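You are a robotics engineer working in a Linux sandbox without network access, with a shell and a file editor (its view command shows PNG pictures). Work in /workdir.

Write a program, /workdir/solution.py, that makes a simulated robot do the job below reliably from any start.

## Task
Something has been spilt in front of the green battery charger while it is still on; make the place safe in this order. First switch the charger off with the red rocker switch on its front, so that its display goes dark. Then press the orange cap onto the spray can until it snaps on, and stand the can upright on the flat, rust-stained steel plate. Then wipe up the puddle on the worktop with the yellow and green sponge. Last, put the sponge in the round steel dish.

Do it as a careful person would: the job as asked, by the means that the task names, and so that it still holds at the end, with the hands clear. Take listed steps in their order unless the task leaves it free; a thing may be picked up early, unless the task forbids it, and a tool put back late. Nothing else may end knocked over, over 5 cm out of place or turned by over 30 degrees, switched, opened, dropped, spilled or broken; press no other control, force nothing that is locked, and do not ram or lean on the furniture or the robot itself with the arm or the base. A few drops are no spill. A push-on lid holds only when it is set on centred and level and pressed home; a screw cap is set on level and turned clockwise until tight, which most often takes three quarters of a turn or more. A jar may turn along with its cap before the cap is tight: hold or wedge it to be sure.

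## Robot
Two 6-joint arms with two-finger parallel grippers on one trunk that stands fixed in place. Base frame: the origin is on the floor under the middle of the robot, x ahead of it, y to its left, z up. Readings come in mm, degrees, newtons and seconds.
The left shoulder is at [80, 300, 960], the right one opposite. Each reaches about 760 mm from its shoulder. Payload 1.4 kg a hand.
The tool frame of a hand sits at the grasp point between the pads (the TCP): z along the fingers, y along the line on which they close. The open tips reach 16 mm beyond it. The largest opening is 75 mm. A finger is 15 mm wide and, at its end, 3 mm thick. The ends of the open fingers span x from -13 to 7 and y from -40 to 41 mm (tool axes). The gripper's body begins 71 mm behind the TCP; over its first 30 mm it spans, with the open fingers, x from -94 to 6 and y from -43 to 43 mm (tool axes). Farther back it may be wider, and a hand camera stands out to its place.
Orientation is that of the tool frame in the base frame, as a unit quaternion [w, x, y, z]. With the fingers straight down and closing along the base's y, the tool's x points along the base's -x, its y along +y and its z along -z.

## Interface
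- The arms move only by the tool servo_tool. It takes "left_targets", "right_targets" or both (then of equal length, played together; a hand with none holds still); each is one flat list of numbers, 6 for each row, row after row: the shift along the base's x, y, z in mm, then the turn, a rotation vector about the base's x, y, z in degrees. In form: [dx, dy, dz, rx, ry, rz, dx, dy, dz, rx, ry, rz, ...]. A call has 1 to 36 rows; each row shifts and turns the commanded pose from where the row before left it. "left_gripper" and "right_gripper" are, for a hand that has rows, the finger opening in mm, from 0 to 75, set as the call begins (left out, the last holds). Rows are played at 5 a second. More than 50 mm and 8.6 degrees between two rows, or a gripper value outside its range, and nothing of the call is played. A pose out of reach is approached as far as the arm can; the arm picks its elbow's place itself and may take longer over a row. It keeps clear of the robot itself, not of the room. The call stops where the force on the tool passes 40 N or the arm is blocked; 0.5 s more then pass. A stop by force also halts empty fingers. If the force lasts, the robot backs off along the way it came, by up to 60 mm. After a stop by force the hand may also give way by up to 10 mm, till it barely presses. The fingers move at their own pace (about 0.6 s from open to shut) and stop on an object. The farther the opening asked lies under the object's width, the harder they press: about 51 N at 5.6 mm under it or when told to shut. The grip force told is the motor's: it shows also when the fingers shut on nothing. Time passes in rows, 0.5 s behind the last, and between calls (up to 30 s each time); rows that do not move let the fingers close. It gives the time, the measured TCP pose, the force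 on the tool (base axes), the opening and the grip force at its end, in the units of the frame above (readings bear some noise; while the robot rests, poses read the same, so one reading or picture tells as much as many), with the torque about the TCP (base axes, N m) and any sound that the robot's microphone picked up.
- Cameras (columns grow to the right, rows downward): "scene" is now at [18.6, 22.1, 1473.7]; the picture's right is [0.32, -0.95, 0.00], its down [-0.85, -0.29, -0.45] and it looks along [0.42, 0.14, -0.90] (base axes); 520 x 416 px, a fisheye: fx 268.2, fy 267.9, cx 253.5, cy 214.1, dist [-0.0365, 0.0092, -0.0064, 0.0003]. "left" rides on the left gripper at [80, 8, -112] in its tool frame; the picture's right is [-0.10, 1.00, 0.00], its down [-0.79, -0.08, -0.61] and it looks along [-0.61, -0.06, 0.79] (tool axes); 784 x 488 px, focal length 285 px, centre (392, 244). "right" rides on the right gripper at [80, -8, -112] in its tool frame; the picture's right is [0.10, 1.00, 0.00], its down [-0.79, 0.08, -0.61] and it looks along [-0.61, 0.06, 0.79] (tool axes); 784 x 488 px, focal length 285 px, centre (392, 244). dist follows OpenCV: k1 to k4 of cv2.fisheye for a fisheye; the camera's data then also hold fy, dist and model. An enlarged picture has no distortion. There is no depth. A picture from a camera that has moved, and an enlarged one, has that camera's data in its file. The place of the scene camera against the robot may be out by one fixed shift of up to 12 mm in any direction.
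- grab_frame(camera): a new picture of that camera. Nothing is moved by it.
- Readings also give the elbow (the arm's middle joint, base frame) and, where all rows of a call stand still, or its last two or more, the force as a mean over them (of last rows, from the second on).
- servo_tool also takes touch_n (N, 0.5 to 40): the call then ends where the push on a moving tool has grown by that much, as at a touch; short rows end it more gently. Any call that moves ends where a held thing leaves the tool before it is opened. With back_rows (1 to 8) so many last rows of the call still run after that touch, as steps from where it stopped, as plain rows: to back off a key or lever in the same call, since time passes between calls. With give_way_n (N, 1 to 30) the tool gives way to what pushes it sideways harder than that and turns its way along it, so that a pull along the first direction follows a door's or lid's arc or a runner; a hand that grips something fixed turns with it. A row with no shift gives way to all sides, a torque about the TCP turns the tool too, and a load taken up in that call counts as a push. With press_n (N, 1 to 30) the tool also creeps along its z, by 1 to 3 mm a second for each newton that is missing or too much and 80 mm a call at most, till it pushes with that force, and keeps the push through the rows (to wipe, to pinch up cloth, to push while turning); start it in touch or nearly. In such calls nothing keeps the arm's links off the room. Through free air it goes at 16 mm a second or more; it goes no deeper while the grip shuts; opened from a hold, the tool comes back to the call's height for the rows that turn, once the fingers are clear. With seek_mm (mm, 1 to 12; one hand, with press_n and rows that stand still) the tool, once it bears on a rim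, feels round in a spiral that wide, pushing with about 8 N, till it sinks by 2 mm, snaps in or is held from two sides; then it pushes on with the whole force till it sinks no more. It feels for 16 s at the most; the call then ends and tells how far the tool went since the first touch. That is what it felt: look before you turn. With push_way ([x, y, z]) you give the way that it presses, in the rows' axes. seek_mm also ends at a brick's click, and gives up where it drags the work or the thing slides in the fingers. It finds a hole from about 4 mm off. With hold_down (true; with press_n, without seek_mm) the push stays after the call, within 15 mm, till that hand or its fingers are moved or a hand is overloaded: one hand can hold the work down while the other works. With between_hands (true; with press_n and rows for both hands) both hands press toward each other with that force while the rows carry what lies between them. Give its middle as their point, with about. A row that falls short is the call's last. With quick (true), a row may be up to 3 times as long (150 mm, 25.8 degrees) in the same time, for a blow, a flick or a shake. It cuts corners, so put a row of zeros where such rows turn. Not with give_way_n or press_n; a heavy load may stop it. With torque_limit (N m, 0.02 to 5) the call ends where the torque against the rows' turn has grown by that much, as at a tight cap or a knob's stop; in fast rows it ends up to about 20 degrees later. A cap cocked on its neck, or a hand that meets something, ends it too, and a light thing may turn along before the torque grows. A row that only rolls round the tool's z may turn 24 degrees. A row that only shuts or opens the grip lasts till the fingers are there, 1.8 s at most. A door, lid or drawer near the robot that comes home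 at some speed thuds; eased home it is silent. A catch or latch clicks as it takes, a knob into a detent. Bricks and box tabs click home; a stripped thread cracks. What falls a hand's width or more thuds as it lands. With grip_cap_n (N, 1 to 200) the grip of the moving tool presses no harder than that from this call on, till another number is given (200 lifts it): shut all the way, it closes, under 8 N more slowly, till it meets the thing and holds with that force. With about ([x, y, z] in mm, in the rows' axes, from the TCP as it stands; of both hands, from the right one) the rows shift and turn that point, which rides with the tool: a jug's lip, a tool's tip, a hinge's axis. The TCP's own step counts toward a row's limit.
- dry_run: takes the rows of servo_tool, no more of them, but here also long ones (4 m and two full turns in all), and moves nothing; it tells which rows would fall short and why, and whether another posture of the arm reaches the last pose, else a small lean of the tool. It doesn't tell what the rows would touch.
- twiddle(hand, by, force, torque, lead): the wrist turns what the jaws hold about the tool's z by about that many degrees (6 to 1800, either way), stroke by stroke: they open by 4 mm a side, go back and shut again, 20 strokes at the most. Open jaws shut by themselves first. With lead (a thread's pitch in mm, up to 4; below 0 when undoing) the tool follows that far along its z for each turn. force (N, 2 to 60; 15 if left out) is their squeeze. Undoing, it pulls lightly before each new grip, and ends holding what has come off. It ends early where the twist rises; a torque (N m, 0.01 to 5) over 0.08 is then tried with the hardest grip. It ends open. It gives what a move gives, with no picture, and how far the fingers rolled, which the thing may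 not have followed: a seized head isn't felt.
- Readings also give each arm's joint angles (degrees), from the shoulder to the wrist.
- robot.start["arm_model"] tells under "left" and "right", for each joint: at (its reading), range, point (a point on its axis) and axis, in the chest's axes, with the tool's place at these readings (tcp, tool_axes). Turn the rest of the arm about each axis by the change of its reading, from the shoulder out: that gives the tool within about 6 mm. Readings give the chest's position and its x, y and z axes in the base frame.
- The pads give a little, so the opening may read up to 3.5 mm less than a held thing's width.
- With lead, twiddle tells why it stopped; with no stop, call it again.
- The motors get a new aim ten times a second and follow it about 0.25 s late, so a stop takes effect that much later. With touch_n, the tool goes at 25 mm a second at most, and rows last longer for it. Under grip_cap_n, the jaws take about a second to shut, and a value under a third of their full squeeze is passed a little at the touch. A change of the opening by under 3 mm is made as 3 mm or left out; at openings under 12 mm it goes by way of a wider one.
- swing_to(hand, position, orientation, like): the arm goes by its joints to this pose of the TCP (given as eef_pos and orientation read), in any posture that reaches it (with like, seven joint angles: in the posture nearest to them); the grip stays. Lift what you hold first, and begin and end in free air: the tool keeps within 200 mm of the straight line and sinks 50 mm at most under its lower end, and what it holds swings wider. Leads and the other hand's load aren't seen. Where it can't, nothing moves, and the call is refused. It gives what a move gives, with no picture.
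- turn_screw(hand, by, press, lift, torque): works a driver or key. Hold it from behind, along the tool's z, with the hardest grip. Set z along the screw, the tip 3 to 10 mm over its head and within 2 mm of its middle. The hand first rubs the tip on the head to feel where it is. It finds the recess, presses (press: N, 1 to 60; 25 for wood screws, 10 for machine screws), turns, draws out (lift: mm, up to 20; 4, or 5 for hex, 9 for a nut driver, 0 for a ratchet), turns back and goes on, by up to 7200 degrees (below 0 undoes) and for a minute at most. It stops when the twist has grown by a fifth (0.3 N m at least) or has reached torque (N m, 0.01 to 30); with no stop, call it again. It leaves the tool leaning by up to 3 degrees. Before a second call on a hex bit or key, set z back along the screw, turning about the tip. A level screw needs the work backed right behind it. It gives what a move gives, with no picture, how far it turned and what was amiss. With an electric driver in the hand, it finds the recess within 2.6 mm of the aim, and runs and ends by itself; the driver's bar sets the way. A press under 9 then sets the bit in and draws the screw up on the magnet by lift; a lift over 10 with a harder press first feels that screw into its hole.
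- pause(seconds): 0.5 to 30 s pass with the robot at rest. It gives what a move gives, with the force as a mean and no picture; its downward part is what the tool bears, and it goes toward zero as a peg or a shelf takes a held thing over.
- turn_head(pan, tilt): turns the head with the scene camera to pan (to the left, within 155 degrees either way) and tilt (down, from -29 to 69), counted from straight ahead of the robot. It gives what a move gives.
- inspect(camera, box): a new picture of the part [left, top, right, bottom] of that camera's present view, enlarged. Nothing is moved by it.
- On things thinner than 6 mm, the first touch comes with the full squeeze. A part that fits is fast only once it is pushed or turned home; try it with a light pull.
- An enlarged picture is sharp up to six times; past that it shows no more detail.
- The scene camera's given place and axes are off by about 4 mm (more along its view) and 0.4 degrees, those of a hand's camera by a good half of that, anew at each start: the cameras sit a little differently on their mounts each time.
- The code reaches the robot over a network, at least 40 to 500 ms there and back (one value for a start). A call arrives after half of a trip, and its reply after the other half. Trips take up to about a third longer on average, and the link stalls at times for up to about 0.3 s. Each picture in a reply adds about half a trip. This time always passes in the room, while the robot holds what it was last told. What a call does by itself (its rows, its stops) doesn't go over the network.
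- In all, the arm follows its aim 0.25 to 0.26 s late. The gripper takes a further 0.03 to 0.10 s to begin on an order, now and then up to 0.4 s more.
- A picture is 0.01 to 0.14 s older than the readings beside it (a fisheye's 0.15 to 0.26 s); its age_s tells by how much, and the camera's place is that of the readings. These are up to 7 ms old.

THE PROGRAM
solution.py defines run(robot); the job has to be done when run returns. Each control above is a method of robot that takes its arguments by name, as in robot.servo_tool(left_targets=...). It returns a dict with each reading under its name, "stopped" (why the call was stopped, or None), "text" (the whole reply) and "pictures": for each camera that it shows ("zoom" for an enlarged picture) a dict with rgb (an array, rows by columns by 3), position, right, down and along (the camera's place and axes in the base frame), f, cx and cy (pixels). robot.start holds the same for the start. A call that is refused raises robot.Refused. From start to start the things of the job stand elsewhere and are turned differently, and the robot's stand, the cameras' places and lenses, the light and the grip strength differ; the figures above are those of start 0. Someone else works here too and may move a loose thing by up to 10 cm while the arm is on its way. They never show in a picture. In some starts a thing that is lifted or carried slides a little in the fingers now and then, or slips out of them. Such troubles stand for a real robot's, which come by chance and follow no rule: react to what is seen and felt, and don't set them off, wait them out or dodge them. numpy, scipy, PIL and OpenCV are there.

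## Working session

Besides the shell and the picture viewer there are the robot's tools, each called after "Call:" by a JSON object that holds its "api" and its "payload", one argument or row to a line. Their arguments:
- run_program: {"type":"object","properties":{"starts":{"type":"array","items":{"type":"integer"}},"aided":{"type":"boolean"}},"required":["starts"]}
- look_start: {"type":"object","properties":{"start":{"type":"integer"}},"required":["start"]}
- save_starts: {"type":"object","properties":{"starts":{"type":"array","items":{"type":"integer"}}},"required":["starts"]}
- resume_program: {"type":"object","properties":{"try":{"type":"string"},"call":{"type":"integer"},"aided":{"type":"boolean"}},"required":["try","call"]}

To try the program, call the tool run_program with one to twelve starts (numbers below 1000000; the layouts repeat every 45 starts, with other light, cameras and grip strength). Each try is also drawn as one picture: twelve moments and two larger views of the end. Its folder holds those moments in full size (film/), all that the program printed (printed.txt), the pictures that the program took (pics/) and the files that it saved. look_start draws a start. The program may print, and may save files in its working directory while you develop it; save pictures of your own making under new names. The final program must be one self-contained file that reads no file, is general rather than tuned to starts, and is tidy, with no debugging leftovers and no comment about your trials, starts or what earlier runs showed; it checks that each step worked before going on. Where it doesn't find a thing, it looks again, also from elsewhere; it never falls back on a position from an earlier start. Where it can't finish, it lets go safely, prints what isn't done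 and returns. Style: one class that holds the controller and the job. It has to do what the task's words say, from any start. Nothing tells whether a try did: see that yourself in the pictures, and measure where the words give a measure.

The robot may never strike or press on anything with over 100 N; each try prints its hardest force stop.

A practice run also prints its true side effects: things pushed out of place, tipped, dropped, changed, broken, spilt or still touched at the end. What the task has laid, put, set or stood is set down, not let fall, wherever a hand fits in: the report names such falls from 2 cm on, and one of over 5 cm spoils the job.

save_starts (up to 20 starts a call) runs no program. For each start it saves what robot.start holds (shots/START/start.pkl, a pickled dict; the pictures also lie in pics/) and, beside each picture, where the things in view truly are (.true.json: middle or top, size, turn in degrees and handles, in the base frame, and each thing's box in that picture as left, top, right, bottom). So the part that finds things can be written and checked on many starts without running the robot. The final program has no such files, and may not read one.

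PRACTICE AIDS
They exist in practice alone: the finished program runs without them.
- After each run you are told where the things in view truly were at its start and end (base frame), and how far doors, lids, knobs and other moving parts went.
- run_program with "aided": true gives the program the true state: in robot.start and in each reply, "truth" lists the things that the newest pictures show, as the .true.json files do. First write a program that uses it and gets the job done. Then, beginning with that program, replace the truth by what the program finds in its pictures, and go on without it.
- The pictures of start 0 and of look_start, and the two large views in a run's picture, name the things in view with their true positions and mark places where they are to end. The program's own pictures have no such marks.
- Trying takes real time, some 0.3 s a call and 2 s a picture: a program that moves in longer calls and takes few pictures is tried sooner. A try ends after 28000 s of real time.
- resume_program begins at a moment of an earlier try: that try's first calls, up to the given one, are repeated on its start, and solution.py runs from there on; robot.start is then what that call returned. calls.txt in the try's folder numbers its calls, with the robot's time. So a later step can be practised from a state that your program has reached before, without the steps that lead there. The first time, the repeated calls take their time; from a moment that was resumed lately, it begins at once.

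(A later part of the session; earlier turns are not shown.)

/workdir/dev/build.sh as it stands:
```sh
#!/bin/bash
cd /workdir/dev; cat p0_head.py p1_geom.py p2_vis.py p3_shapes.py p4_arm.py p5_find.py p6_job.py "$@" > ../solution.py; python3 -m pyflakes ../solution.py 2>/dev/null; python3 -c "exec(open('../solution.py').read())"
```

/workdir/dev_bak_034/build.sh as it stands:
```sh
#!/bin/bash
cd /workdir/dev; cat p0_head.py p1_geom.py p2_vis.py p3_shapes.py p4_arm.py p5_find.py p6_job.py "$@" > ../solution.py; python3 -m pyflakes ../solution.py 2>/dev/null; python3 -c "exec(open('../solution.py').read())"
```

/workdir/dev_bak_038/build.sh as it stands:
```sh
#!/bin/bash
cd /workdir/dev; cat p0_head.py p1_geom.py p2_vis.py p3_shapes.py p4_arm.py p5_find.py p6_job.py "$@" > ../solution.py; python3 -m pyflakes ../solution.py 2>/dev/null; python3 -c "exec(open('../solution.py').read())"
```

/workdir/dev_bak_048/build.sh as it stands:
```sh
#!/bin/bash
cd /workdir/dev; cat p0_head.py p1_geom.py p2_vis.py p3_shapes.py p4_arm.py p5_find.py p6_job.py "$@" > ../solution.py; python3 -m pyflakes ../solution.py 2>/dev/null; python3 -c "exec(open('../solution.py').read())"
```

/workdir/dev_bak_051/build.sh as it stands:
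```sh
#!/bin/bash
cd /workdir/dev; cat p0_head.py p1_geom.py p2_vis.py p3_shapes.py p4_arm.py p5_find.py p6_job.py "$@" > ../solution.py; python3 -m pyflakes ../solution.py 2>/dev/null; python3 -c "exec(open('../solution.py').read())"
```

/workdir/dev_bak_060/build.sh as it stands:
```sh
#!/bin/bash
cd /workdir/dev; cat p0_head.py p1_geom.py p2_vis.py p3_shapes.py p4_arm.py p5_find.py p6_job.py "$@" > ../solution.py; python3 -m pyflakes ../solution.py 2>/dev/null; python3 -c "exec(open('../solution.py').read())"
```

Call:
{"api": "run_program", "payload": {
  "starts": [235,185,186,190,212,229]
}}

```text
start 235: the program ran to its end; ended at 279 s after 212 calls; force stops 0; side effects: none; picture: runs/066_start235/film.png
truly, at the start (base frame, mm): charger switch middle [619.0, 180.0, 979.0], turned to 12.0 degrees (shut -12.0, open 12.0); brake cleaner can middle [457.0, 236.0, 991.0], turned 26.0 degrees; steel plate middle [520.0, 365.0, 916.0], turned 0.0 degrees; sponge middle [540.0, -207.0, 926.0]; steel parts dish middle [547.0, -361.0, 931.0], turned 8.0 degrees; lid middle [500.0, 140.0, 933.0], turned -90.0 degrees; eighth drawer middle [610.0, -505.0, 757.0], slid to 0.0 (shut 0.0, open 420.0); battery charger middle [700.0, 240.0, 997.0], turned -90.0 degrees; seventh drawer middle [610.0, 49.0, 757.0], slid to 0.0 (shut 0.0, open 420.0); socket case lid middle [571.0, 634.0, 920.0], turned to -0.0 degrees (shut 180.0, open 0.0); red charger lead middle [717.0, 187.0, 921.0]; black charger lead middle [730.0, 236.0, 915.0]; sixth drawer middle [610.0, 580.0, 757.0], slid to 0.0 (shut 0.0, open 420.0)
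truly, at the end (base frame, mm): charger switch middle [619.0, 180.0, 977.0], turned to -11.9 degrees (shut -12.0, open 12.0); brake cleaner can middle [531.0, 367.0, 1003.0], turned 29.0 degrees; steel plate middle [520.0, 365.0, 916.0], turned 0.0 degrees; sponge middle [548.0, -358.0, 940.0]; steel parts dish middle [547.0, -361.0, 931.0], turned 8.0 degrees; lid middle [531.0, 367.0, 1075.0], turned -149.0 degrees; socket case lid middle [571.0, 634.0, 920.0], turned to -0.0 degrees (shut 180.0, open 0.0)
truly, parts that move: charger switch turns from -12 (shut) to 12 (open) degrees: 12 at the start, -11.9 to 12 on the way, -11.9 at the end; eighth drawer slides from 0 (shut) to 420 (open) mm: 0 at the start, 0 to 0 on the way, 0 at the end; seventh drawer slides from 0 (shut) to 420 (open) mm: 0 at the start, 0 to 0 on the way, 0 at the end; socket case lid turns from 180 (shut) to 0 (open) degrees: -0 at the start, -0 to -0 on the way, -0 at the end; sixth drawer slides from 0 (shut) to 420 (open) mm: 0 at the start, 0 to 0 on the way, 0 at the end; nail slides from 0 (shut) to 32 (open) mm: 0 at the start, 0 to 0 on the way, 0 at the end; test button slides from 0 (shut) to 2 (open) mm: -0 at the start, -0 to -0 on the way, -0 at the end; air switch turns from -12 (shut) to 12 (open) degrees: -12 at the start, -12 to -12 on the way, -12 at the end
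Trouble: test break in the carry.
Trouble: test break at the set-down.
The job is done.

start 185: the program ran to its end; ended at 274 s after 210 calls; force stops 0; side effects: none; picture: runs/066_start185/film.png
truly, at the start (base frame, mm): charger switch middle [669.0, 180.0, 979.0], turned to 12.0 degrees (shut -12.0, open 12.0); brake cleaner can middle [544.0, 231.0, 991.0], turned 176.0 degrees; steel plate middle [560.0, 356.0, 916.0], turned -11.0 degrees; sponge middle [505.0, -207.0, 926.0]; steel parts dish middle [665.0, -378.0, 931.0], turned 82.0 degrees; eighth drawer middle [660.0, -505.0, 757.0], slid to 0.0 (shut 0.0, open 420.0); lid middle [550.0, 140.0, 933.0], turned -90.0 degrees; air chuck middle [775.0, -492.0, 919.0], turned -180.0 degrees; 13 mm wrench middle [816.0, -160.0, 914.0], turned 10.0 degrees; air hose middle [841.0, -325.0, 916.0]
truly, at the end (base frame, mm): charger switch middle [669.0, 180.0, 977.0], turned to -12.0 degrees (shut -12.0, open 12.0); brake cleaner can middle [567.0, 354.0, 1003.0], turned -168.0 degrees; steel plate middle [560.0, 356.0, 916.0], turned -11.0 degrees; sponge middle [664.0, -373.0, 940.0]; steel parts dish middle [665.0, -378.0, 931.0], turned 82.0 degrees; lid middle [567.0, 354.0, 1075.0], turned -134.0 degrees; socket case lid middle [621.0, 634.0, 920.0], turned to -0.0 degrees (shut 180.0, open 0.0)
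truly, parts that move: charger switch turns from -12 (shut) to 12 (open) degrees: 12 at the start, -12 to 12 on the way, -12 at the end; eighth drawer slides from 0 (shut) to 420 (open) mm: 0 at the start, 0 to 0 on the way, 0 at the end; socket case lid turns from 180 (shut) to 0 (open) degrees: -0 at the start, -0 to -0 on the way, -0 at the end; seventh drawer slides from 0 (shut) to 420 (open) mm: 0 at the start, 0 to 0 on the way, 0 at the end; nail slides from 0 (shut) to 32 (open) mm: 0 at the start, 0 to 0 on the way, 0 at the end; sixth drawer slides from 0 (shut) to 420 (open) mm: 0 at the start, 0 to 0 on the way, 0 at the end; boost switch turns from -12 (shut) to 12 (open) degrees: -12 at the start, -12 to -12 on the way, -12 at the end; air switch turns from -12 (shut) to 12 (open) degrees: -12 at the start, -12 to -12 on the way, -12 at the end
Trouble: test break in the carry.
Trouble: test break at the set-down.
The job is done.

start 186: the program ran to its end; ended at 331 s after 238 calls; force stops 0; side effects: none; picture: runs/066_start186/film.png
truly, at the start (base frame, mm): charger switch middle [669.0, 130.0, 979.0], turned to 12.0 degrees (shut -12.0, open 12.0); brake cleaner can middle [501.0, 175.0, 991.0], turned 179.0 degrees; steel plate middle [570.0, 315.0, 916.0], turned 0.0 degrees; sponge middle [574.0, -253.0, 926.0]; steel parts dish middle [576.0, -410.0, 931.0], turned 171.0 degrees; lid middle [550.0, 90.0, 933.0], turned -90.0 degrees; socket case lid middle [621.0, 584.0, 920.0], turned to -0.0 degrees (shut 180.0, open 0.0); sixth drawer middle [660.0, 530.0, 757.0], slid to 0.0 (shut 0.0, open 420.0); battery charger middle [750.0, 190.0, 997.0], turned -90.0 degrees; eighth drawer middle [660.0, -555.0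, 757.0], slid to 0.0 (shut 0.0, open 420.0); black charger lead middle [780.0, 186.0, 915.0]; red charger lead middle [767.0, 137.0, 921.0]; seventh drawer middle [660.0, -1.0, 757.0], slid to 0.0 (shut 0.0, open 420.0); 13 mm wrench middle [816.0, -210.0, 914.0], turned 10.0 degrees; air chuck middle [775.0, -542.0, 919.0], turned -180.0 degrees
truly, at the end (base frame, mm): charger switch middle [669.0, 130.0, 977.0], turned to -12.0 degrees (shut -12.0, open 12.0); brake cleaner can middle [569.0, 309.0, 1003.0], turned -164.0 degrees; steel plate middle [570.0, 315.0, 916.0], turned 0.0 degrees; sponge middle [576.0, -411.0, 940.0]; steel parts dish middle [576.0, -410.0, 931.0], turned 171.0 degrees; lid middle [569.0, 309.0, 1075.0], turned -125.0 degrees; socket case lid middle [621.0, 584.0, 920.0], turned to -0.0 degrees (shut 180.0, open 0.0)
truly, parts that move: charger switch turns from -12 (shut) to 12 (open) degrees: 12 at the start, -12 to 12 on the way, -12 at the end; socket case lid turns from 180 (shut) to 0 (open) degrees: -0 at the start, -0 to -0 on the way, -0 at the end; sixth drawer slides from 0 (shut) to 420 (open) mm: 0 at the start, 0 to 0 on the way, 0 at the end; eighth drawer slides from 0 (shut) to 420 (open) mm: 0 at the start, 0 to 0 on the way, 0 at the end; seventh drawer slides from 0 (shut) to 420 (open) mm: 0 at the start, 0 to 0 on the way, 0 at the end; nail slides from 0 (shut) to 32 (open) mm: 0 at the start, 0 to 0 on the way, 0 at the end; test button slides from 0 (shut) to 2 (open) mm: -0 at the start, -0 to -0 on the way, -0 at the end; light button slides from 0 (shut) to 2 (open) mm: -0 at the start, -0 to -0 on the way, -0 at the end
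Trouble: test break in the carry.
Trouble: test break at the set-down.
The job is done.

start 190: the program ran to its end; ended at 330 s after 211 calls; force stops 0; side effects: none; picture: runs/066_start190/film.png
truly, at the start (base frame, mm): charger switch middle [619.0, 180.0, 979.0], turned to 12.0 degrees (shut -12.0, open 12.0); brake cleaner can middle [457.0, 236.0, 991.0], turned 26.0 degrees; steel plate middle [520.0, 365.0, 916.0], turned 0.0 degrees; sponge middle [540.0, -207.0, 926.0]; steel parts dish middle [547.0, -361.0, 931.0], turned 8.0 degrees; lid middle [500.0, 140.0, 933.0], turned -90.0 degrees; eighth drawer middle [610.0, -505.0, 757.0], slid to 0.0 (shut 0.0, open 420.0); battery charger middle [700.0, 240.0, 997.0], turned -90.0 degrees; seventh drawer middle [610.0, 49.0, 757.0], slid to 0.0 (shut 0.0, open 420.0); red charger lead middle [717.0, 187.0, 921.0]; socket case lid middle [571.0, 634.0, 920.0], turned to -0.0 degrees (shut 180.0, open 0.0); sixth drawer middle [610.0, 580.0, 757.0], slid to 0.0 (shut 0.0, open 420.0)
truly, at the end (base frame, mm): charger switch middle [619.0, 180.0, 977.0], turned to -12.0 degrees (shut -12.0, open 12.0); brake cleaner can middle [526.0, 368.0, 1003.0], turned 43.0 degrees; steel plate middle [520.0, 365.0, 916.0], turned 0.0 degrees; sponge middle [554.0, -360.0, 940.0]; steel parts dish middle [547.0, -361.0, 931.0], turned 8.0 degrees; lid middle [526.0, 368.0, 1075.0], turned -116.0 degrees; socket case lid middle [571.0, 634.0, 920.0], turned to -0.0 degrees (shut 180.0, open 0.0)
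truly, parts that move: charger switch turns from -12 (shut) to 12 (open) degrees: 12 at the start, -12 to 12 on the way, -12 at the end; eighth drawer slides from 0 (shut) to 420 (open) mm: 0 at the start, 0 to 0 on the way, 0 at the end; seventh drawer slides from 0 (shut) to 420 (open) mm: 0 at the start, 0 to 0 on the way, 0 at the end; socket case lid turns from 180 (shut) to 0 (open) degrees: -0 at the start, -0 to -0 on the way, -0 at the end; sixth drawer slides from 0 (shut) to 420 (open) mm: 0 at the start, 0 to 0 on the way, 0 at the end; nail slides from 0 (shut) to 32 (open) mm: 0 at the start, 0 to 0 on the way, 0 at the end; test button slides from 0 (shut) to 2 (open) mm: -0 at the start, -0 to -0 on the way, -0 at the end; air switch turns from -12 (shut) to 12 (open) degrees: -12 at the start, -12 to -12 on the way, -12 at the end
Trouble: test break in the carry.
Trouble: test break at the set-down.
The job is done.

start 212: the program ran to its end; ended at 374 s after 211 calls; force stops 0; side effects: none; picture: runs/066_start212/film.png
truly, at the start (base frame, mm): charger switch middle [669.0, 180.0, 979.0], turned to 12.0 degrees (shut -12.0, open 12.0); brake cleaner can middle [510.0, 221.0, 991.0], turned 178.0 degrees; steel plate middle [560.0, 339.0, 916.0], turned 1.0 degrees; sponge middle [611.0, -200.0, 926.0]; steel parts dish middle [625.0, -403.0, 931.0], turned -52.0 degrees; lid middle [550.0, 140.0, 933.0], turned -90.0 degrees; eighth drawer middle [660.0, -505.0, 757.0], slid to 0.0 (shut 0.0, open 420.0); air chuck middle [775.0, -492.0, 919.0], turned -180.0 degrees; 13 mm wrench middle [816.0, -160.0, 914.0], turned 10.0 degrees; air hose middle [841.0, -325.0, 916.0]
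truly, at the end (base frame, mm): charger switch middle [669.0, 180.0, 977.0], turned to -12.0 degrees (shut -12.0, open 12.0); brake cleaner can middle [565.0, 344.0, 1003.0], turned -167.0 degrees; steel plate middle [560.0, 339.0, 916.0], turned 1.0 degrees; sponge middle [628.0, -402.0, 940.0]; steel parts dish middle [625.0, -403.0, 931.0], turned -52.0 degrees; lid middle [565.0, 344.0, 1075.0], turned -139.0 degrees; socket case lid middle [621.0, 634.0, 920.0], turned to -0.0 degrees (shut 180.0, open 0.0)
truly, parts that move: charger switch turns from -12 (shut) to 12 (open) degrees: 12 at the start, -12 to 12 on the way, -12 at the end; eighth drawer slides from 0 (shut) to 420 (open) mm: 0 at the start, 0 to 0 on the way, 0 at the end; socket case lid turns from 180 (shut) to 0 (open) degrees: -0 at the start, -0 to -0 on the way, -0 at the end; seventh drawer slides from 0 (shut) to 420 (open) mm: 0 at the start, 0 to 0 on the way, 0 at the end; nail slides from 0 (shut) to 32 (open) mm: 0 at the start, 0 to 0 on the way, 0 at the end; sixth drawer slides from 0 (shut) to 420 (open) mm: 0 at the start, 0 to 0 on the way, 0 at the end; test button slides from 0 (shut) to 2 (open) mm: -0 at the start, -0 to -0 on the way, -0 at the end; light button slides from 0 (shut) to 2 (open) mm: -0 at the start, -0 to -0 on the way, -0 at the end
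Trouble: test break in the carry.
Trouble: test break at the set-down.
The job is done.

start 229: the program ran to its end; ended at 312 s after 232 calls; force stops 0; side effects: none; picture: runs/066_start229/film.png
truly, at the start (base frame, mm): charger switch middle [669.0, 180.0, 979.0], turned to 12.0 degrees (shut -12.0, open 12.0); brake cleaner can middle [523.0, 253.0, 991.0], turned -105.0 degrees; steel plate middle [570.0, 365.0, 916.0], turned 0.0 degrees; sponge middle [519.0, -225.0, 926.0]; steel parts dish middle [681.0, -305.0, 931.0], turned 94.0 degrees; lid middle [550.0, 140.0, 933.0], turned -90.0 degrees; eighth drawer middle [660.0, -505.0, 757.0], slid to 0.0 (shut 0.0, open 420.0); air chuck middle [775.0, -492.0, 919.0], turned -180.0 degrees; 13 mm wrench middle [816.0, -160.0, 914.0], turned 10.0 degrees; air hose middle [841.0, -325.0, 916.0]
truly, at the end (base frame, mm): charger switch middle [669.0, 180.0, 977.0], turned to -12.0 degrees (shut -12.0, open 12.0); brake cleaner can middle [573.0, 367.0, 1003.0], turned -92.0 degrees; steel plate middle [570.0, 365.0, 916.0], turned 0.0 degrees; sponge middle [685.0, -301.0, 940.0]; steel parts dish middle [681.0, -305.0, 931.0], turned 94.0 degrees; lid middle [573.0, 367.0, 1075.0], turned -92.0 degrees; socket case lid middle [621.0, 634.0, 920.0], turned to -0.0 degrees (shut 180.0, open 0.0)
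truly, parts that move: charger switch turns from -12 (shut) to 12 (open) degrees: 12 at the start, -12 to 12 on the way, -12 at the end; eighth drawer slides from 0 (shut) to 420 (open) mm: 0 at the start, 0 to 0 on the way, 0 at the end; socket case lid turns from 180 (shut) to 0 (open) degrees: -0 at the start, -0 to -0 on the way, -0 at the end; seventh drawer slides from 0 (shut) to 420 (open) mm: 0 at the start, 0 to 0 on the way, 0 at the end; sixth drawer slides from 0 (shut) to 420 (open) mm: 0 at the start, 0 to 0 on the way, 0 at the end; nail slides from 0 (shut) to 32 (open) mm: 0 at the start, 0 to 0 on the way, 0 at the end; air switch turns from -12 (shut) to 12 (open) degrees: -12 at the start, -12 to -12 on the way, -12 at the end; boost switch turns from -12 (shut) to 12 (open) degrees: -12 at the start, -12 to -12 on the way, -12 at the end
Trouble: test break in the carry.
Trouble: test break at the set-down.
The job is done.
```

```bash
cd /workdir; dev/build.sh; ls -d runs/*_start235 | tail -1; d=$(ls -d runs/*_start235 | tail -1); awk '/STEP stand_can/{f=1} /STEP wipe/{f=0} f' $d/log.txt | cut -c1-200 | tail -52
```

```text
runs/066_start235
SURVEY sc31 408.0 sponge [539.1 -207.] 125; charger [697.2 240.4] -1; capped can [456.2 237.4] -0; plate [521. 367.5] -0; dish [547.5 -362.5] 0;
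t117 take_can/grip n5 [0. 0. 0.] > [240.7 522.5 1111.4] op75 g0
t119 take_can/travel n4 [38.6 -61.7 -19.5] > [280.4 461. 1096.7] op75 g0 SETTLE x1 w9 miss [-2.2 2. -4.6 0.1 0.7 0.1] bias [ 1.6 -1.6 0.8]
t122 take_can/travel n9 [78.8 -208.4 -72.] > [356.3 253.3 1022.9] op75 g0 SETTLE x1 w9 miss [1.4 1.4 1.1 0.2 0.3 0.1] bias [ 1.6 -1.6 0.8]
RECHECK sc32 mind_neighbours/recheck
fit33_cappedcan take_can/sight d [-4.2 -5.2 0.6] rot [-0.1 -0.2 0.4] share 0.87 shift [4.6 8.4 1.7] skew [-0.7 -1.2 0. ]
t124 stand_can/take_can n6 [46. -12.8 6.6] > [404.5 245.5 1022.9] op75 g0 SETTLE x1 w3 miss [ 0.5 0.9 1.1 0.3 0.4 -0.2] bias [ 1.6 -1.6 0.8]
RECHECK sc34 mind_neighbours/recheck
fit35_cappedcan take_can/sight d [4.6 1.5 0.1] rot [0.1 -0. 0.1] share 0.94 shift [0. 6.9 1.7] skew [-0.7 -1.2 0. ]
t127 stand_can/take_can n8 [56.1 -6.6 -0.3] > [455.5 238.5 1024.] op75 g0 SETTLE x1 w2.2 miss [ 0.7 -1.2 0. -0.1 0.1 -0.5] bias [ 1.6 -1.6 0.8]
t128 take_up/grip n5 [0. 0. 0.] > [456.6 238.9 1024.9] op65 g53
t130 stand_can/take_can n2 [4.2 1. 11.1] > [456.5 238.9 1025.5] op65 g53
t131 stand_can/take_can n6 [-0.9 0.2 28.] > [452.8 238.8 1045.7] op65 g53
t133 stand_can/take_can n3 [5.6 0.5 10.] > [456.5 239.1 1051.1] op65 g53 SETTLE x2 w5 miss [ 0.1 -0.2 0.8 -0.1 -0.2 -0.2] bias [ 5. -1.6 6.3]
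RECHECK sc36 stand_can/recheck plate: 5mm 0.42;
fit37_cappedcan stand_can/carry_can d [17.9 -6.8 0.8] rot [-0. 0. -0.5] share 0.58
t135 stand_can/carry_can n4 [12. 25.7 -2.] > [465.2 264.3 1048.5] op65 g52 SETTLE x1 w5 miss [ 2.7 -0.3 3.4 -0.1 -0.6 -0.4] bias [ 5. -1.6 6.3]
fit38_cappedcan stand_can/carry_can d [21. -7. 0.7] rot [0. -0. -0.4] share 0.59
t136 stand_can/carry_can n4 [9.4 24.9 0.1] > [476.9 288.2 1047.9] op65 g53 SETTLE x1 w5 miss [ 0.5 1.  4.  0.2 -0.5 0.2] bias [ 5. -1.6 6.3]
fit39_cappedcan stand_can/carry_can d [21.9 -6.4 0.9] rot [0. -0. -0.1] share 0.53
t138 stand_can/carry_can n4 [12. 24.6 0.2] > [489.9 312.7 1050.4] op65 g53 SETTLE x1 w5 miss [-0.5 -0.4 1.5 0.2 -0.2 -0.1] bias [ 5. -1.6 6.3]
TROUBLE stand_can RuntimeError('test break in the carry')
STEP regroup
t140 regroup/grip n5 [0. 0. 0.] > [238.1 -522.3 1112.2] op75 g0
STEP stand_can
RECHECK sc40 stand_can/recheck plate: 4mm 0.39;
fit41_cappedcan stand_can/carry_can d [21.8 -5.1 1.4] rot [0. -0. -0.1] share 0.52
t142 stand_can/carry_can n4 [13.4 25.2 -0.4] > [503.2 337.8 1047.5] op65 g53 SETTLE x1 w5 miss [ 0.2 -0.6 4.4 0.2 -0.4 0. ] bias [ 5. -1.6 6.3]
fit42_cappedcan stand_can/carry_can d [21.1 -3.6 0.6] rot [0. -0. -0.2] share 0.49
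t144 stand_can/carry_can n4 [11.4 25.5 -1.5] > [515.1 362.2 1048.] op65 g53 SETTLE x1 w5 miss [ 1.4 -0.6 3.9 0.3 -0.6 0.1] bias [ 5. -1.6 6.3]
fit43_cappedcan stand_can/carry_can d [35.1 1.4 2.3] rot [0. 0. 0.1] share 0.61
t145 stand_can/carry_can n2 [4.7 7.9 0.5] > [519.5 369.5 1049.6] op65 g53 SETTLE x1 w5 miss [ 1.4 -0.4 2.3 0.1 -0.4 -0.1] bias [ 5. -1.6 6.3]
fit44_cappedcan stand_can/carry_can d [23.5 -2.3 1.2] rot [0. 0. -0.1] share 0.51
RECHECK sc45 stand_can/recheck plate: 5mm 0.59;
fit46_cappedcan stand_can/carry_can d [20.4 -1.8 0.9] rot [0. 0. -0.2] share 0.48
t147 stand_can/set_down n4 [-0.9 -0.7 -9.3] > [519.3 369. 1043.5] op65 g53
t149 stand_can/set_down n5 [1.2 -0.3 4.4] > [520.3 370. 1046.1] op65 g53 SETTLE x2 w3.5 miss [ 0.6 -0.9 0.8 -0.1 -0.3 -0.4] bias [ 6.5 -1.4 9.4]
TROUBLE stand_can RuntimeError('test break at the set-down')
STEP regroup
t151 regroup/grip n5 [0. 0. 0.] > [238.1 -522.4 1112.3] op75 g0
STEP stand_can
RECHECK sc47 stand_can/recheck plate: 5mm 0.56;
fit48_cappedcan stand_can/carry_can d [37.6 2.2 2.9] rot [0. 0. 0.2] share 0.64
RECHECK sc49 stand_can/recheck plate: 5mm 0.57;
fit50_cappedcan stand_can/carry_can d [38.7 1.6 3.] rot [0. 0. 0.2] share 0.66
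t154 stand_can/set_down n5 [-0.3 -0.5 1.6] > [520.8 369.8 1047.5] op65 g53 SETTLE x1 w3.5 miss [ 0.1 -0.7 -0.6 -0.1 -0.2 -0.2] bias [ 6.5 -1.4 9.4]
t160 set_down/press n26 [-5.7 -0.1 -24.8] > [521.4 370.1 1037.2] op65 g53
t161 release/grip n5 [0. 0. 0.] > [522.2 370.1 1038.2] op75 g0
t164 set_down/release n8 [-95.4 -16.2 0.7] > [435.2 355.4 1048.6] op75 g0
t167 park/travel n10 [-186.1 164.5 76.4] > [244.7 519.8 1121.3] op75 g0
t168 park/travel n2 [-6.4 0.3 -16.1] > [240.1 521.1 1112.1] op75 g0 SETTLE x2 w9 miss [-0.1 -1.1 -2.1 0.1 0.4 -0.5] bias [ 2.2 -1.3 -0.7]
SURVEY sc53 408.0 sponge [539.1 -207.] 125; charger [697.7 240.5] -1; capped can [537.3 374.2] -0; plate [521.1 367.3] -0; dish [547.5 -362.5] 0;
```

```bash
cd /workdir && dev/build.sh && wc -l solution.py && awk 'length>120' solution.py | wc -l && cp solution.py final_067.py && md5sum solution.py && grep -n -i "open(\|pickle\|truth\|debug\|TODO" solution.py | head; python3 -m pyflakes solution.py 2>&1 | head
```

```text
1487 solution.py
0
6d039ae5d1d85a7a3104df0ba05282a7  solution.py
python3.13: No module named pyflakes
```

```bash
cd /workdir && sed -n 1,420p solution.py
```

```text
"""Switches the charger off, caps the spray can and stands it on the plate, wipes up the puddle and stows the sponge.

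The scene camera finds the things. Close to each, the hand's own camera corrects the hand's pose. The arms are
soft, so a force is exerted by commanding the pose to which the joints would give way under it.
"""
import contextlib
import re

import cv2
import numpy as np
from scipy.ndimage import uniform_filter1d
from scipy.spatial.transform import Rotation

UP = np.array([0.0, 0.0, 1.0])
SIDE = {"left": 1.0, "right": -1.0}
HEAD_POSES = (0, 45), (20, 35), (-20, 35)

# From the wrist to the shoulder: N m per radian, and the degrees by which friction makes a joint trail.
JOINT_STIFFNESS = np.array([10, 10, 10, 80, 80, 80])
JOINT_LAG = np.array([0.25, 0.3, 0.45, 0.45, 0.4, 0.18])
BIAS_LIMIT = np.array([16, 16, 20, 3, 3, 3])
# By so many mm the leaning hand pushes the sponge outward as it sets it down.
SPONGE_CREEP = 6.0

# The things' sizes in mm; heights count from the worktop.
WORKTOP = 910.0
CAP_RADIUS, CAP_HEIGHT, CAP_GRIP, CAP_SEAT = 32.4, 44.6, 29.0, 130.0
CAN_RADIUS, CAN_HEIGHT, BAND_TOP = 32.1, 162.0, 126.0
CAN_GRIP, CAN_LIFT, CAN_WEIGHT = 114.0, 27.0, 1.8
CHARGER_SIZE, ROCKER_PLACE = (150.0, 220.0, 132.0), np.array([-85.0, -60.0, 69.0])
PLATE_SIZE = (150.0, 110.0, 12.0)
SPONGE_SIZE, SPONGE_SEAM, SPONGE_GRIP = (94.0, 64.0, 32.0), 25.0, 21.0
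DISH_RADIUS, DISH_HEIGHT, DISH_FLOOR = 74.0, 42.0, 14.0

# Hue, its spread and the least saturation of each colour.
COLOURS = {"orange": (22, 12, 0.5), "pale orange": (18, 17, 0.15), "red": (-2, 16, 0.4), "teal": (168, 26, 0.18),
           "green": (140, 52, 0.055), "yellow": (51, 16, 0.33), "wood": (29, 16, 0.45),
           "rust": (6, 20, 0.18), "steel": (225, 70, 0.035), "glow": (-10, 22, 0.15)}


# ---------------------------------------------------------------- geometry

def unit(v):
    v = np.asarray(v, float)
    return v / np.maximum(np.linalg.norm(v, axis=-1, keepdims=True), 1e-9)


def turn(vector):
    """Rotation matrix of a rotation vector in degrees."""
    return Rotation.from_rotvec(vector, degrees=True).as_matrix()


def turn_between(old, new):
    """Rotation vector, in degrees, that takes one set of axes to another."""
    return Rotation.from_matrix(new @ old.T).as_rotvec(degrees=True)


def step_between(old, new):
    """The shift and the turn from one pose to another, as one row."""
    return np.r_[new[0] - old[0], turn_between(old[1], new[1])]


def swing(old, new):
    """The least rotation that takes one direction to another."""
    axis = np.cross(unit(old), unit(new))
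    return turn(unit(axis) * np.degrees(np.arctan2(np.linalg.norm(axis), unit(old) @ unit(new))))


def heading(v):
    return float(np.degrees(np.arctan2(v[1], v[0])))


def level(angle):
    """Horizontal unit vector with this heading."""
    return np.array([np.cos(np.radians(angle)), np.sin(np.radians(angle)), 0.0])


def wrap(angle, period=360.0):
    return (angle + period / 2) % period - period / 2


def apart(a, b):
    """Horizontal distance."""
    return float(np.hypot(a[0] - b[0], a[1] - b[1]))


def tool_axes(bearing, lean, roll=0.0):
    """Tool frame whose fingers lean out of straight down towards a bearing."""
    return turn([0, 0, bearing]) @ turn([0, -lean, 0]) @ np.diag([-1.0, 1, -1]) @ turn([0, 0, roll])


def ring(radius, height, count=48):
    angle = np.arange(count) * 2 * np.pi / count
    return np.c_[radius * np.cos(angle), radius * np.sin(angle), np.full(count, float(height))]


def rounded_rectangle(length, width, corner, height):
    arc = ring(corner, height, 24)
    middle = np.sign(ring(1, 0, 24) @ turn([0, 0, 1]).T) * [length / 2 - corner, width / 2 - corner, 0]
    return arc + middle


def grid(*ranges):
    return np.stack(np.meshgrid(*ranges, indexing="ij"), -1).reshape(-1, len(ranges)).astype(float)


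# ---------------------------------------------------------------- pictures

def project(pic, points):
    """Pixels of base frame points, in a plain or a fisheye picture."""
    seen = (np.asarray(points, float) - pic["position"]) @ np.array([pic["right"], pic["down"], pic["along"]]).T
    scale = 1 / np.maximum(seen[..., 2], 1.0)
    if pic.get("model") == "fisheye":
        across = np.maximum(np.hypot(seen[..., 0], seen[..., 1]), 1e-9)
        angle = np.arctan2(across, seen[..., 2])
        scale = angle * np.polyval([*pic["dist"][::-1], 1.0], angle ** 2) / across
    return seen[..., :2] * scale[..., None] * [pic["f"], pic.get("fy", pic["f"])] + [pic["cx"] - 0.5, pic["cy"] - 0.5]


def rays(pic, pixels):
    flat = (np.asarray(pixels, float) - [pic["cx"] - 0.5, pic["cy"] - 0.5]) / pic["f"]
    return unit(flat @ np.array([pic["right"], pic["down"]]) + pic["along"])


def at_height(pic, pixels, height):
    """Where the rays of these pixels meet a level plane."""
    way = rays(pic, pixels)
    return pic["position"] + way * ((height - pic["position"][2]) / way[..., 2:])


def carried(pic, rotation, shift):
    """The same picture, with its camera's pose told in another frame."""
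    return dict(pic, position=rotation @ pic["position"] + shift,
                **{way: rotation @ pic[way] for way in ("right", "down", "along")})


def sample(image, pixels):
    """Image values at fractional pixels; zero outside the picture."""
    flat = np.float32(pixels).reshape(-1, 2)
    padded = np.vstack([flat, np.zeros((-len(flat) % 512, 2), np.float32)]).reshape(-1, 512, 2)
    values = cv2.remap(image, padded, None, cv2.INTER_LINEAR).reshape(-1, *image.shape[2:])
    return values[:len(flat)].reshape(*np.shape(pixels)[:-1], *image.shape[2:])


def in_picture(pic, pixels, margin=0.0):
    size = np.array(pic["rgb"].shape[1::-1])
    return np.all((pixels >= margin) & (pixels <= size - 1 - margin), -1)


def balanced(image):
    """The image with its pale surfaces made grey, whether the light is warm or cold."""
    colours, gains = image[::2, ::2].reshape(-1, 3), np.ones(3, np.float32)
    red, green, blue = np.log(colours + 0.001).T
    bright = (colours.max(1) > 0.3) & (colours.max(1) < 0.97)
    pale = bright & (np.abs(red - blue - 0.1) < 0.4) & (np.abs(green - (red + blue) / 2) < 0.09)
    for _ in range(3):
        if pale.mean() > 0.03:
            white = np.median(colours[pale], 0)
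            gains = white.mean() / white
        pale = bright & (np.min(colours * gains, 1) > 0.8 * np.max(colours * gains, 1))
    return image * gains


def develop(pic):
    """Adds to a picture a white-balanced image, its fine detail and soft masks of the job's colours."""
    image = balanced(cv2.GaussianBlur(np.float32(pic["rgb"]) / 255, (0, 0), 0.9))
    hue, saturation, value = cv2.split(cv2.cvtColor(image, cv2.COLOR_RGB2HSV))
    masks = {}
    for name, (middle, spread, least) in COLOURS.items():
        masks[name] = np.float32(np.clip((spread - np.abs(wrap(hue - middle))) / (0.3 * spread), 0, 1)
                                 * np.clip((saturation - least) / min(least, 0.12), 0, 1)
                                 * np.clip((value - 0.06) / 0.06, 0, 1))
    masks["sponge"] = np.minimum(masks["green"] + masks["yellow"], 1)
    masks["rust"] *= np.clip((0.62 - saturation) / 0.08, 0, 1)
    masks["plate"] = np.minimum(masks["steel"] * (saturation < 0.3) + masks["rust"], 1)
    masks["plate"] *= np.clip((value - 0.15) / 0.1, 0, 1)
    masks["glow"] *= np.clip((value - 0.45) / 0.1, 0, 1)
    masks["red"] = np.maximum(masks["red"], masks["glow"])
    brightness = np.log(value + 0.05)
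    detail = brightness - cv2.GaussianBlur(brightness, (0, 0), 2.5)
    return dict(pic, image=image, value=value, saturation=saturation, detail=detail, **masks)


def blobs(mask, least):
    """Pixel lists of the patches of a soft mask, the largest first."""
    count, labels, stats, _ = cv2.connectedComponentsWithStats(np.uint8(mask > 0.5))
    order = sorted(range(1, count), key=lambda k: -stats[k, cv2.CC_STAT_AREA])
    return [np.argwhere(labels == k)[:, ::-1] for k in order if stats[k, cv2.CC_STAT_AREA] >= least]


def edge_points(pic, line, colour, middle, spacing=1.5):
    """Evenly spaced points on a 3D polyline, with picture normals that point away from a middle."""
    along = np.r_[0, np.cumsum(np.linalg.norm(np.diff(project(pic, line), axis=0), axis=1))]
    step = spacing * pic["f"] / np.linalg.norm(line[0] - pic["position"])
    marks = np.arange(step / 2, max(along[-1], step), step)
    points, ahead = (np.stack([np.interp(marks + d, along, line[:, k]) for k in range(3)], 1) for d in (0, 0.01))
    pixels = project(pic, points)
    normals = unit(project(pic, ahead) - pixels) @ [[0, 1], [-1, 0]]
    normals *= np.sign(np.sum(normals * (pixels - project(pic, middle))))
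    return points, normals, colour


def hull_edge(pic, points, colour):
    corners = cv2.convexHull(np.float32(project(pic, points)), returnPoints=False)[:, 0]
    return edge_points(pic, points[np.r_[corners, corners[0]]], colour, points.mean(0))


def cap_outline(pic, place, axes):
    """The cap's whole edge, which from near is paled by glare."""
    colour = "pale orange" if apart(pic["position"], place) < 330 else "orange"
    return [hull_edge(pic, place + CAP_SHAPE @ axes.T, colour)]


def rocker_outline(pic, place, axes):
    return [hull_edge(pic, place + ROCKER_SHAPE @ axes.T, "red")]


def charger_outline(pic, place, axes):
    return [hull_edge(pic, place + CHARGER_SHAPE @ axes.T, "teal")]


def charger_side_outline(pic, place, axes):
    return [hull_edge(pic, place + CHARGER_SHAPE[CHARGER_SHAPE[:, 1] > 100] @ axes.T, "teal")]


def plate_outline(pic, place, axes):
    return [hull_edge(pic, place + PLATE_SHAPE @ axes.T, "plate")]


def sponge_outline(pic, place, axes):
    return [hull_edge(pic, place + SPONGE_SHAPE @ axes.T, "sponge"),
            hull_edge(pic, place + SPONGE_SHAPE[SPONGE_SHAPE[:, 2] >= SPONGE_SEAM] @ axes.T, "green")]


def can_outline(pic, place, axes):
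    """The upper edge of the label's orange band and the can's flanks."""
    eye = (pic["position"] - place) @ axes
    facing, half = heading(eye), np.degrees(np.arccos(CAN_RADIUS / max(np.hypot(eye[0], eye[1]), 40)))

    def edge(angles, heights, colour, inner):
        line = np.array([CAN_RADIUS * level(facing + a) + h * UP for a, h in np.broadcast(angles, heights)])
        return edge_points(pic, place + line @ axes.T, colour, place + axes @ (CAN_RADIUS * level(facing) + inner * UP))

    parts = [edge(np.linspace(-0.8, 0.8, 25) * half, BAND_TOP, "orange", 60)]
    for side in (-half, half):
        parts.append(edge(side, [BAND_TOP - 2, BAND_TOP - 11], "orange", BAND_TOP - 6))
        parts.append(edge(side, [BAND_TOP - 13, 6], None, 60))
    return parts


def capped_can_outline(pic, place, axes):
    """The can with its cap's flanks and, as far as they show from that distance, the cap's lower edge and top."""
    (points, normals, colour), *parts = can_outline(pic, place, axes)
    distance = apart(pic["position"], place)
    if distance < 330:
        parts += [(points, normals, colour), (points + (CAP_SEAT - BAND_TOP) * axes[:, 2], -normals, colour)]
    points, normals, colour = cap_outline(pic, place + CAP_SEAT * axes[:, 2], axes)[0]
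    height = (points - place) @ axes[:, 2] - CAP_SEAT
    shown = (height > 2) & ((height < 22) | (distance > 218))
    return parts + [(points[shown], normals[shown], colour)]


def best_shift(pic, parts, shifts, gap):
    """The shift that best puts each edge on a contrast, with its colour, if it has one, inside it only."""
    score, window = np.zeros(len(shifts)), (int(gap) | 1,) * 2
    for points, normals, colour in parts:
        layer = cv2.blur(pic[colour or "value"], window)
        pixels, step = project(pic, points[::2] + shifts[:, None]), gap * normals[::2]
        if colour:
            gain = sample(layer, pixels - step) - sample(layer, pixels + step)
        else:
            contrast = np.abs(sample(layer, pixels - step / 2) - sample(layer, pixels + step / 2))
            gain = 0.12 * np.minimum(contrast / 0.15, 1)
        score += np.sum(gain * in_picture(pic, pixels, gap), 1)
    return shifts[np.argmax(score)]


def find_edges(pic, points, normals, colour, reach):
    """How far along each normal the picture's edge lies, in pixels, and how sure that is."""
    offsets = np.arange(-np.ceil(reach) - 4, np.ceil(reach) + 5)
    pixels = project(pic, points)[:, None] + offsets[:, None] * normals[:, None]
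    strip = sample(pic["image"], pixels)
    change = strip[:, 2:] - strip[:, :-2]
    if colour in ("orange", "pale orange", "red"):
        change = 1.5 * change - 1.25 * change.mean(2, keepdims=True)
    contrast = np.linalg.norm(change, axis=2) / (0.25 + strip[:, 1:-1].max(2))
    before, peak, after = contrast[:, 2:-4], contrast[:, 3:-3], contrast[:, 4:-2]
    score = np.minimum(peak / 0.08, 1 + peak) * ((peak >= before) & (peak > after) & (peak > 0.025))
    if colour:
        mask = sample(pic[colour], pixels)
        score = score * np.clip(mask[:, :-8] - mask[:, 8:], 0, 1)
    score = score * np.exp(-0.5 * (offsets[4:-4] / reach) ** 2) * in_picture(pic, pixels[:, 4:-4], 4)
    best = np.arange(len(points)), np.argmax(score, 1)
    fine = 0.5 * (before[best] - after[best]) / np.minimum(before[best] - 2 * peak[best] + after[best], -1e-6)
    return offsets[4:-4][best[1]] + np.clip(fine, -1, 1), np.minimum(score[best], 1) * (1 if colour else 0.2)


def fit(pic, outline, place, axes, shifts, slack):
    """Fits a thing's outline to a picture, beginning with the best of some shifts.

    slack tells how free each of its three shifts (mm) and turns (degrees) is. An edge without
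    a colour counts by its direction only, as print that runs along it may be taken for it.
    Gives the place, the axes and the share of the coloured edges that the picture bears out.
    """
    pixel = pic["f"] / np.linalg.norm(place - pic["position"])
    place = place + best_shift(pic, outline(pic, place, axes), shifts, 2.5 * pixel)
    moved, share = np.zeros(6), 0.0
    for millimetres in (5, 5, 4, 3, 2, 1.5, 1, 1):
        reach = max(millimetres * pixel, 2.5)
        parts = outline(pic, place, axes)
        points, normals = (np.vstack([part[k] for part in parts]) for k in (0, 1))
        misses, sure = (np.hstack(column) for column in zip(*(find_edges(pic, *part, reach) for part in parts)))
        pixels = project(pic, points)
        nudges = [*np.eye(3), *(np.radians(np.cross(axis, points - place)) for axis in np.eye(3))]
        slopes = np.stack([np.sum((project(pic, points + 0.1 * n) - pixels) * normals, 1) / 0.1 for n in nudges], 1)
        plain = np.repeat(np.diag([part[2] is None for part in parts]), [len(part[0]) for part in parts], 0)
        slopes, prior = np.c_[slopes, pixel * plain], np.diag(1 / np.square([*slack, *[2] * len(parts)]))
        step = np.zeros(len(prior))
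        for _ in range(4):
            weights = sure / (1 + ((misses - slopes @ step) / (0.35 * reach)) ** 2) ** 2 / (0.6 * pixel) ** 2
            step = np.linalg.solve(slopes.T @ (weights[:, None] * slopes) + prior,
                                   slopes.T @ (weights * misses) - prior[:, :6] @ moved)
        place, axes, moved = place + step[:3], turn(step[3:6]) @ axes, moved + step[:6]
        share = np.mean(((np.abs(misses - slopes @ step) < max(pixel, 1.5)) & (sure > 0.15))[~plain.any(1)])
    return place, axes, float(share)


CAP_SHAPE = np.vstack([ring(CAP_RADIUS, 0, 72)] + [
    ring(CAP_RADIUS - 5.95 + 5.3 * np.cos(a), CAP_HEIGHT - 5.3 + 5.3 * np.sin(a), 72)
    for a in np.radians([0, 22, 45, 68, 90])])
ROCKER_SHAPE = np.vstack([rounded_rectangle(34, 22, 2, depth)[:, ::-1] for depth in (0, 7)])
CHARGER_SHAPE = np.vstack([
    rounded_rectangle(CHARGER_SIZE[0] - 2 * inset, CHARGER_SIZE[1] - 2 * inset, 7 - inset, height)
    for inset, height in ((2, 6), (0, 10), (0, CHARGER_SIZE[2] - 5), (4, CHARGER_SIZE[2]))])
PLATE_SHAPE = np.vstack([rounded_rectangle(*PLATE_SIZE[:2], 1, height) for height in (0, PLATE_SIZE[2])])
SPONGE_SHAPE = np.vstack([
    rounded_rectangle(SPONGE_SIZE[0] - 2 * inset, SPONGE_SIZE[1] - 2 * inset, 8.3 - inset, height)
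    for inset, height in ((1.8, 0), (0, 1.8), (0, SPONGE_SEAM), (0, 30.4), (1.8, 32.2))])
CAN_SHAPE = np.vstack([ring(CAN_RADIUS, height, 72) for height in np.linspace(0, CAP_SEAT + CAP_HEIGHT, 5)])
DIGITS = ROCKER_PLACE + grid([9], np.arange(60, 132, 2), np.arange(-12, 13, 2))


# ---------------------------------------------------------------- reach and clearance

def arm_foot(hand):
    return np.array([60.0, 300.0 * SIDE[hand], 960.0])


def arm_posture(hand, places, axes):
    """Wrist, wrist pitch joint and elbow for tool poses, and the room left to the joints' limits."""
    foot = arm_foot(hand)
    wrist = places + axes @ [-44.0, 0.0, -166.4]
    out = unit((wrist - foot) * [1, 1, 0])
    across, fingers = np.cross(UP, out), axes[..., 2]
    sideways = np.sum(fingers * across, -1, keepdims=True)
    link = unit(fingers - sideways * across)
    pitch_joint, shoulder = wrist - 74 * link, foot + 20 * out
    ahead, above = np.sum((pitch_joint - shoulder) * out, -1), pitch_joint[..., 2] - foot[2]
    span = np.hypot(ahead, above)
    upper = np.arctan2(ahead, above) - np.arccos(np.clip((264 ** 2 + span ** 2 - 252.2 ** 2) / (528 * span), -1, 1))
    elbow = shoulder + 264 * (out * np.sin(upper)[..., None] + UP * np.cos(upper)[..., None])
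    forearm = pitch_joint - elbow
    bend = wrap(np.degrees(np.arctan2(np.sum(link * out, -1), link[..., 2])
                           - np.arctan2(np.sum(forearm * out, -1), forearm[..., 2])) - 13.76)
    roll = np.degrees(np.arccos(np.clip(np.sum(np.cross(across, link) * axes[..., 0], -1), -1, 1)))
    room = np.min([516 - span, span - 150, 2 * (88 - np.abs(bend)), 2 * (118 - roll),
                   2 * (80 - np.degrees(np.arcsin(np.abs(sideways[..., 0]).clip(0, 1))))], 0)
    return wrist, pitch_joint, elbow, np.minimum(room, np.linalg.norm((places - foot)[..., :2], axis=-1) - 245)


def arm_joints(hand, place, axes):
    """A point on each joint's axis and the axes, from the wrist to the shoulder."""
    wrist, pitch_joint, elbow, _ = arm_posture(hand, place, axes)
    out = unit((wrist - arm_foot(hand)) * [1, 1, 0])
    across = np.cross(UP, out)
    return (np.array([wrist, wrist, pitch_joint, elbow, arm_foot(hand) + 20 * out, arm_foot(hand)]),
            np.array([axes[:, 2], np.cross(across, unit(wrist - pitch_joint)), across, across, across, UP]))


def joint_turns(hand, old, new):
    """About how many degrees each joint turns between two near poses."""
    pivots, lines = arm_joints(hand, *old)
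    rates = np.c_[np.radians(np.cross(lines, old[0] - pivots)), lines]
    return np.linalg.lstsq(rates.T, step_between(old, new), rcond=1e-3)[0]


def aim_for(hand, place, axes, force, senses):
    """The pose to command so that the soft joints, turning in these senses, hold a pose while it exerts a force."""
    pivots, lines = arm_joints(hand, place, axes)
    torques = np.sum(np.cross(place - pivots, force) * lines, 1) / 1000
    for pivot, line, lead in zip(pivots, lines, np.degrees(torques / JOINT_STIFFNESS) + senses * JOINT_LAG):
        place, axes = pivot + turn(lead * line) @ (place - pivot), turn(lead * line) @ axes
    return place, axes


def hand_spheres(hand, opening):
    """Rows of x, y, z and radius, in tool axes, that cover the fingers, the body and the camera."""
    spheres = []
    for z, back, thick in ((13, -3, 3), (0, -13, 4), (-15, -21, 8), (-30, -33, 13), (-45, -52, 18), (-60, -88, 22)):
        for x in np.linspace(back + thick / 2, 6 - thick / 2, 2 + int(-back / 25)):
            spheres += [(x, side * (opening + thick) / 2, z, thick / 2) for side in (-1, 1)]
    spheres += [(x, y, z, 10) for x in (-84, -57, -31, -4) for y in (-34, -11, 11, 34) for z in (-80, -95)]
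    spheres += [(-44, 0, -125, 36), (-44, 0, -166, 46), (83, 8 * SIDE[hand], -116, 16)]
    spheres += [(x, 5 * SIDE[hand], -122, 7) for x in (0, 15, 30, 45, 60)]
    return np.array(spheres, float)


def solid(middle, height, radius=0.0, size=(0.0, 0.0), yaw=0.0):
    """An upright obstacle on the worktop: a rectangle widened all round by a radius."""
    return np.array([middle[0], middle[1], 0.0]), turn([0, 0, yaw]), np.array(size) / 2, radius, WORKTOP + height


def distance_to(obstacle, points):
    middle, axes, half, radius, top = obstacle
    outside = np.abs(((points - middle) @ axes)[..., :2]) - half
    flat = np.linalg.norm(np.maximum(outside, 0), axis=-1) + np.minimum(outside.max(-1), 0) - radius
    above = points[..., 2] - top
    return np.hypot(np.maximum(flat, 0), np.maximum(above, 0)) + np.minimum(np.maximum(flat, above), 0)
```

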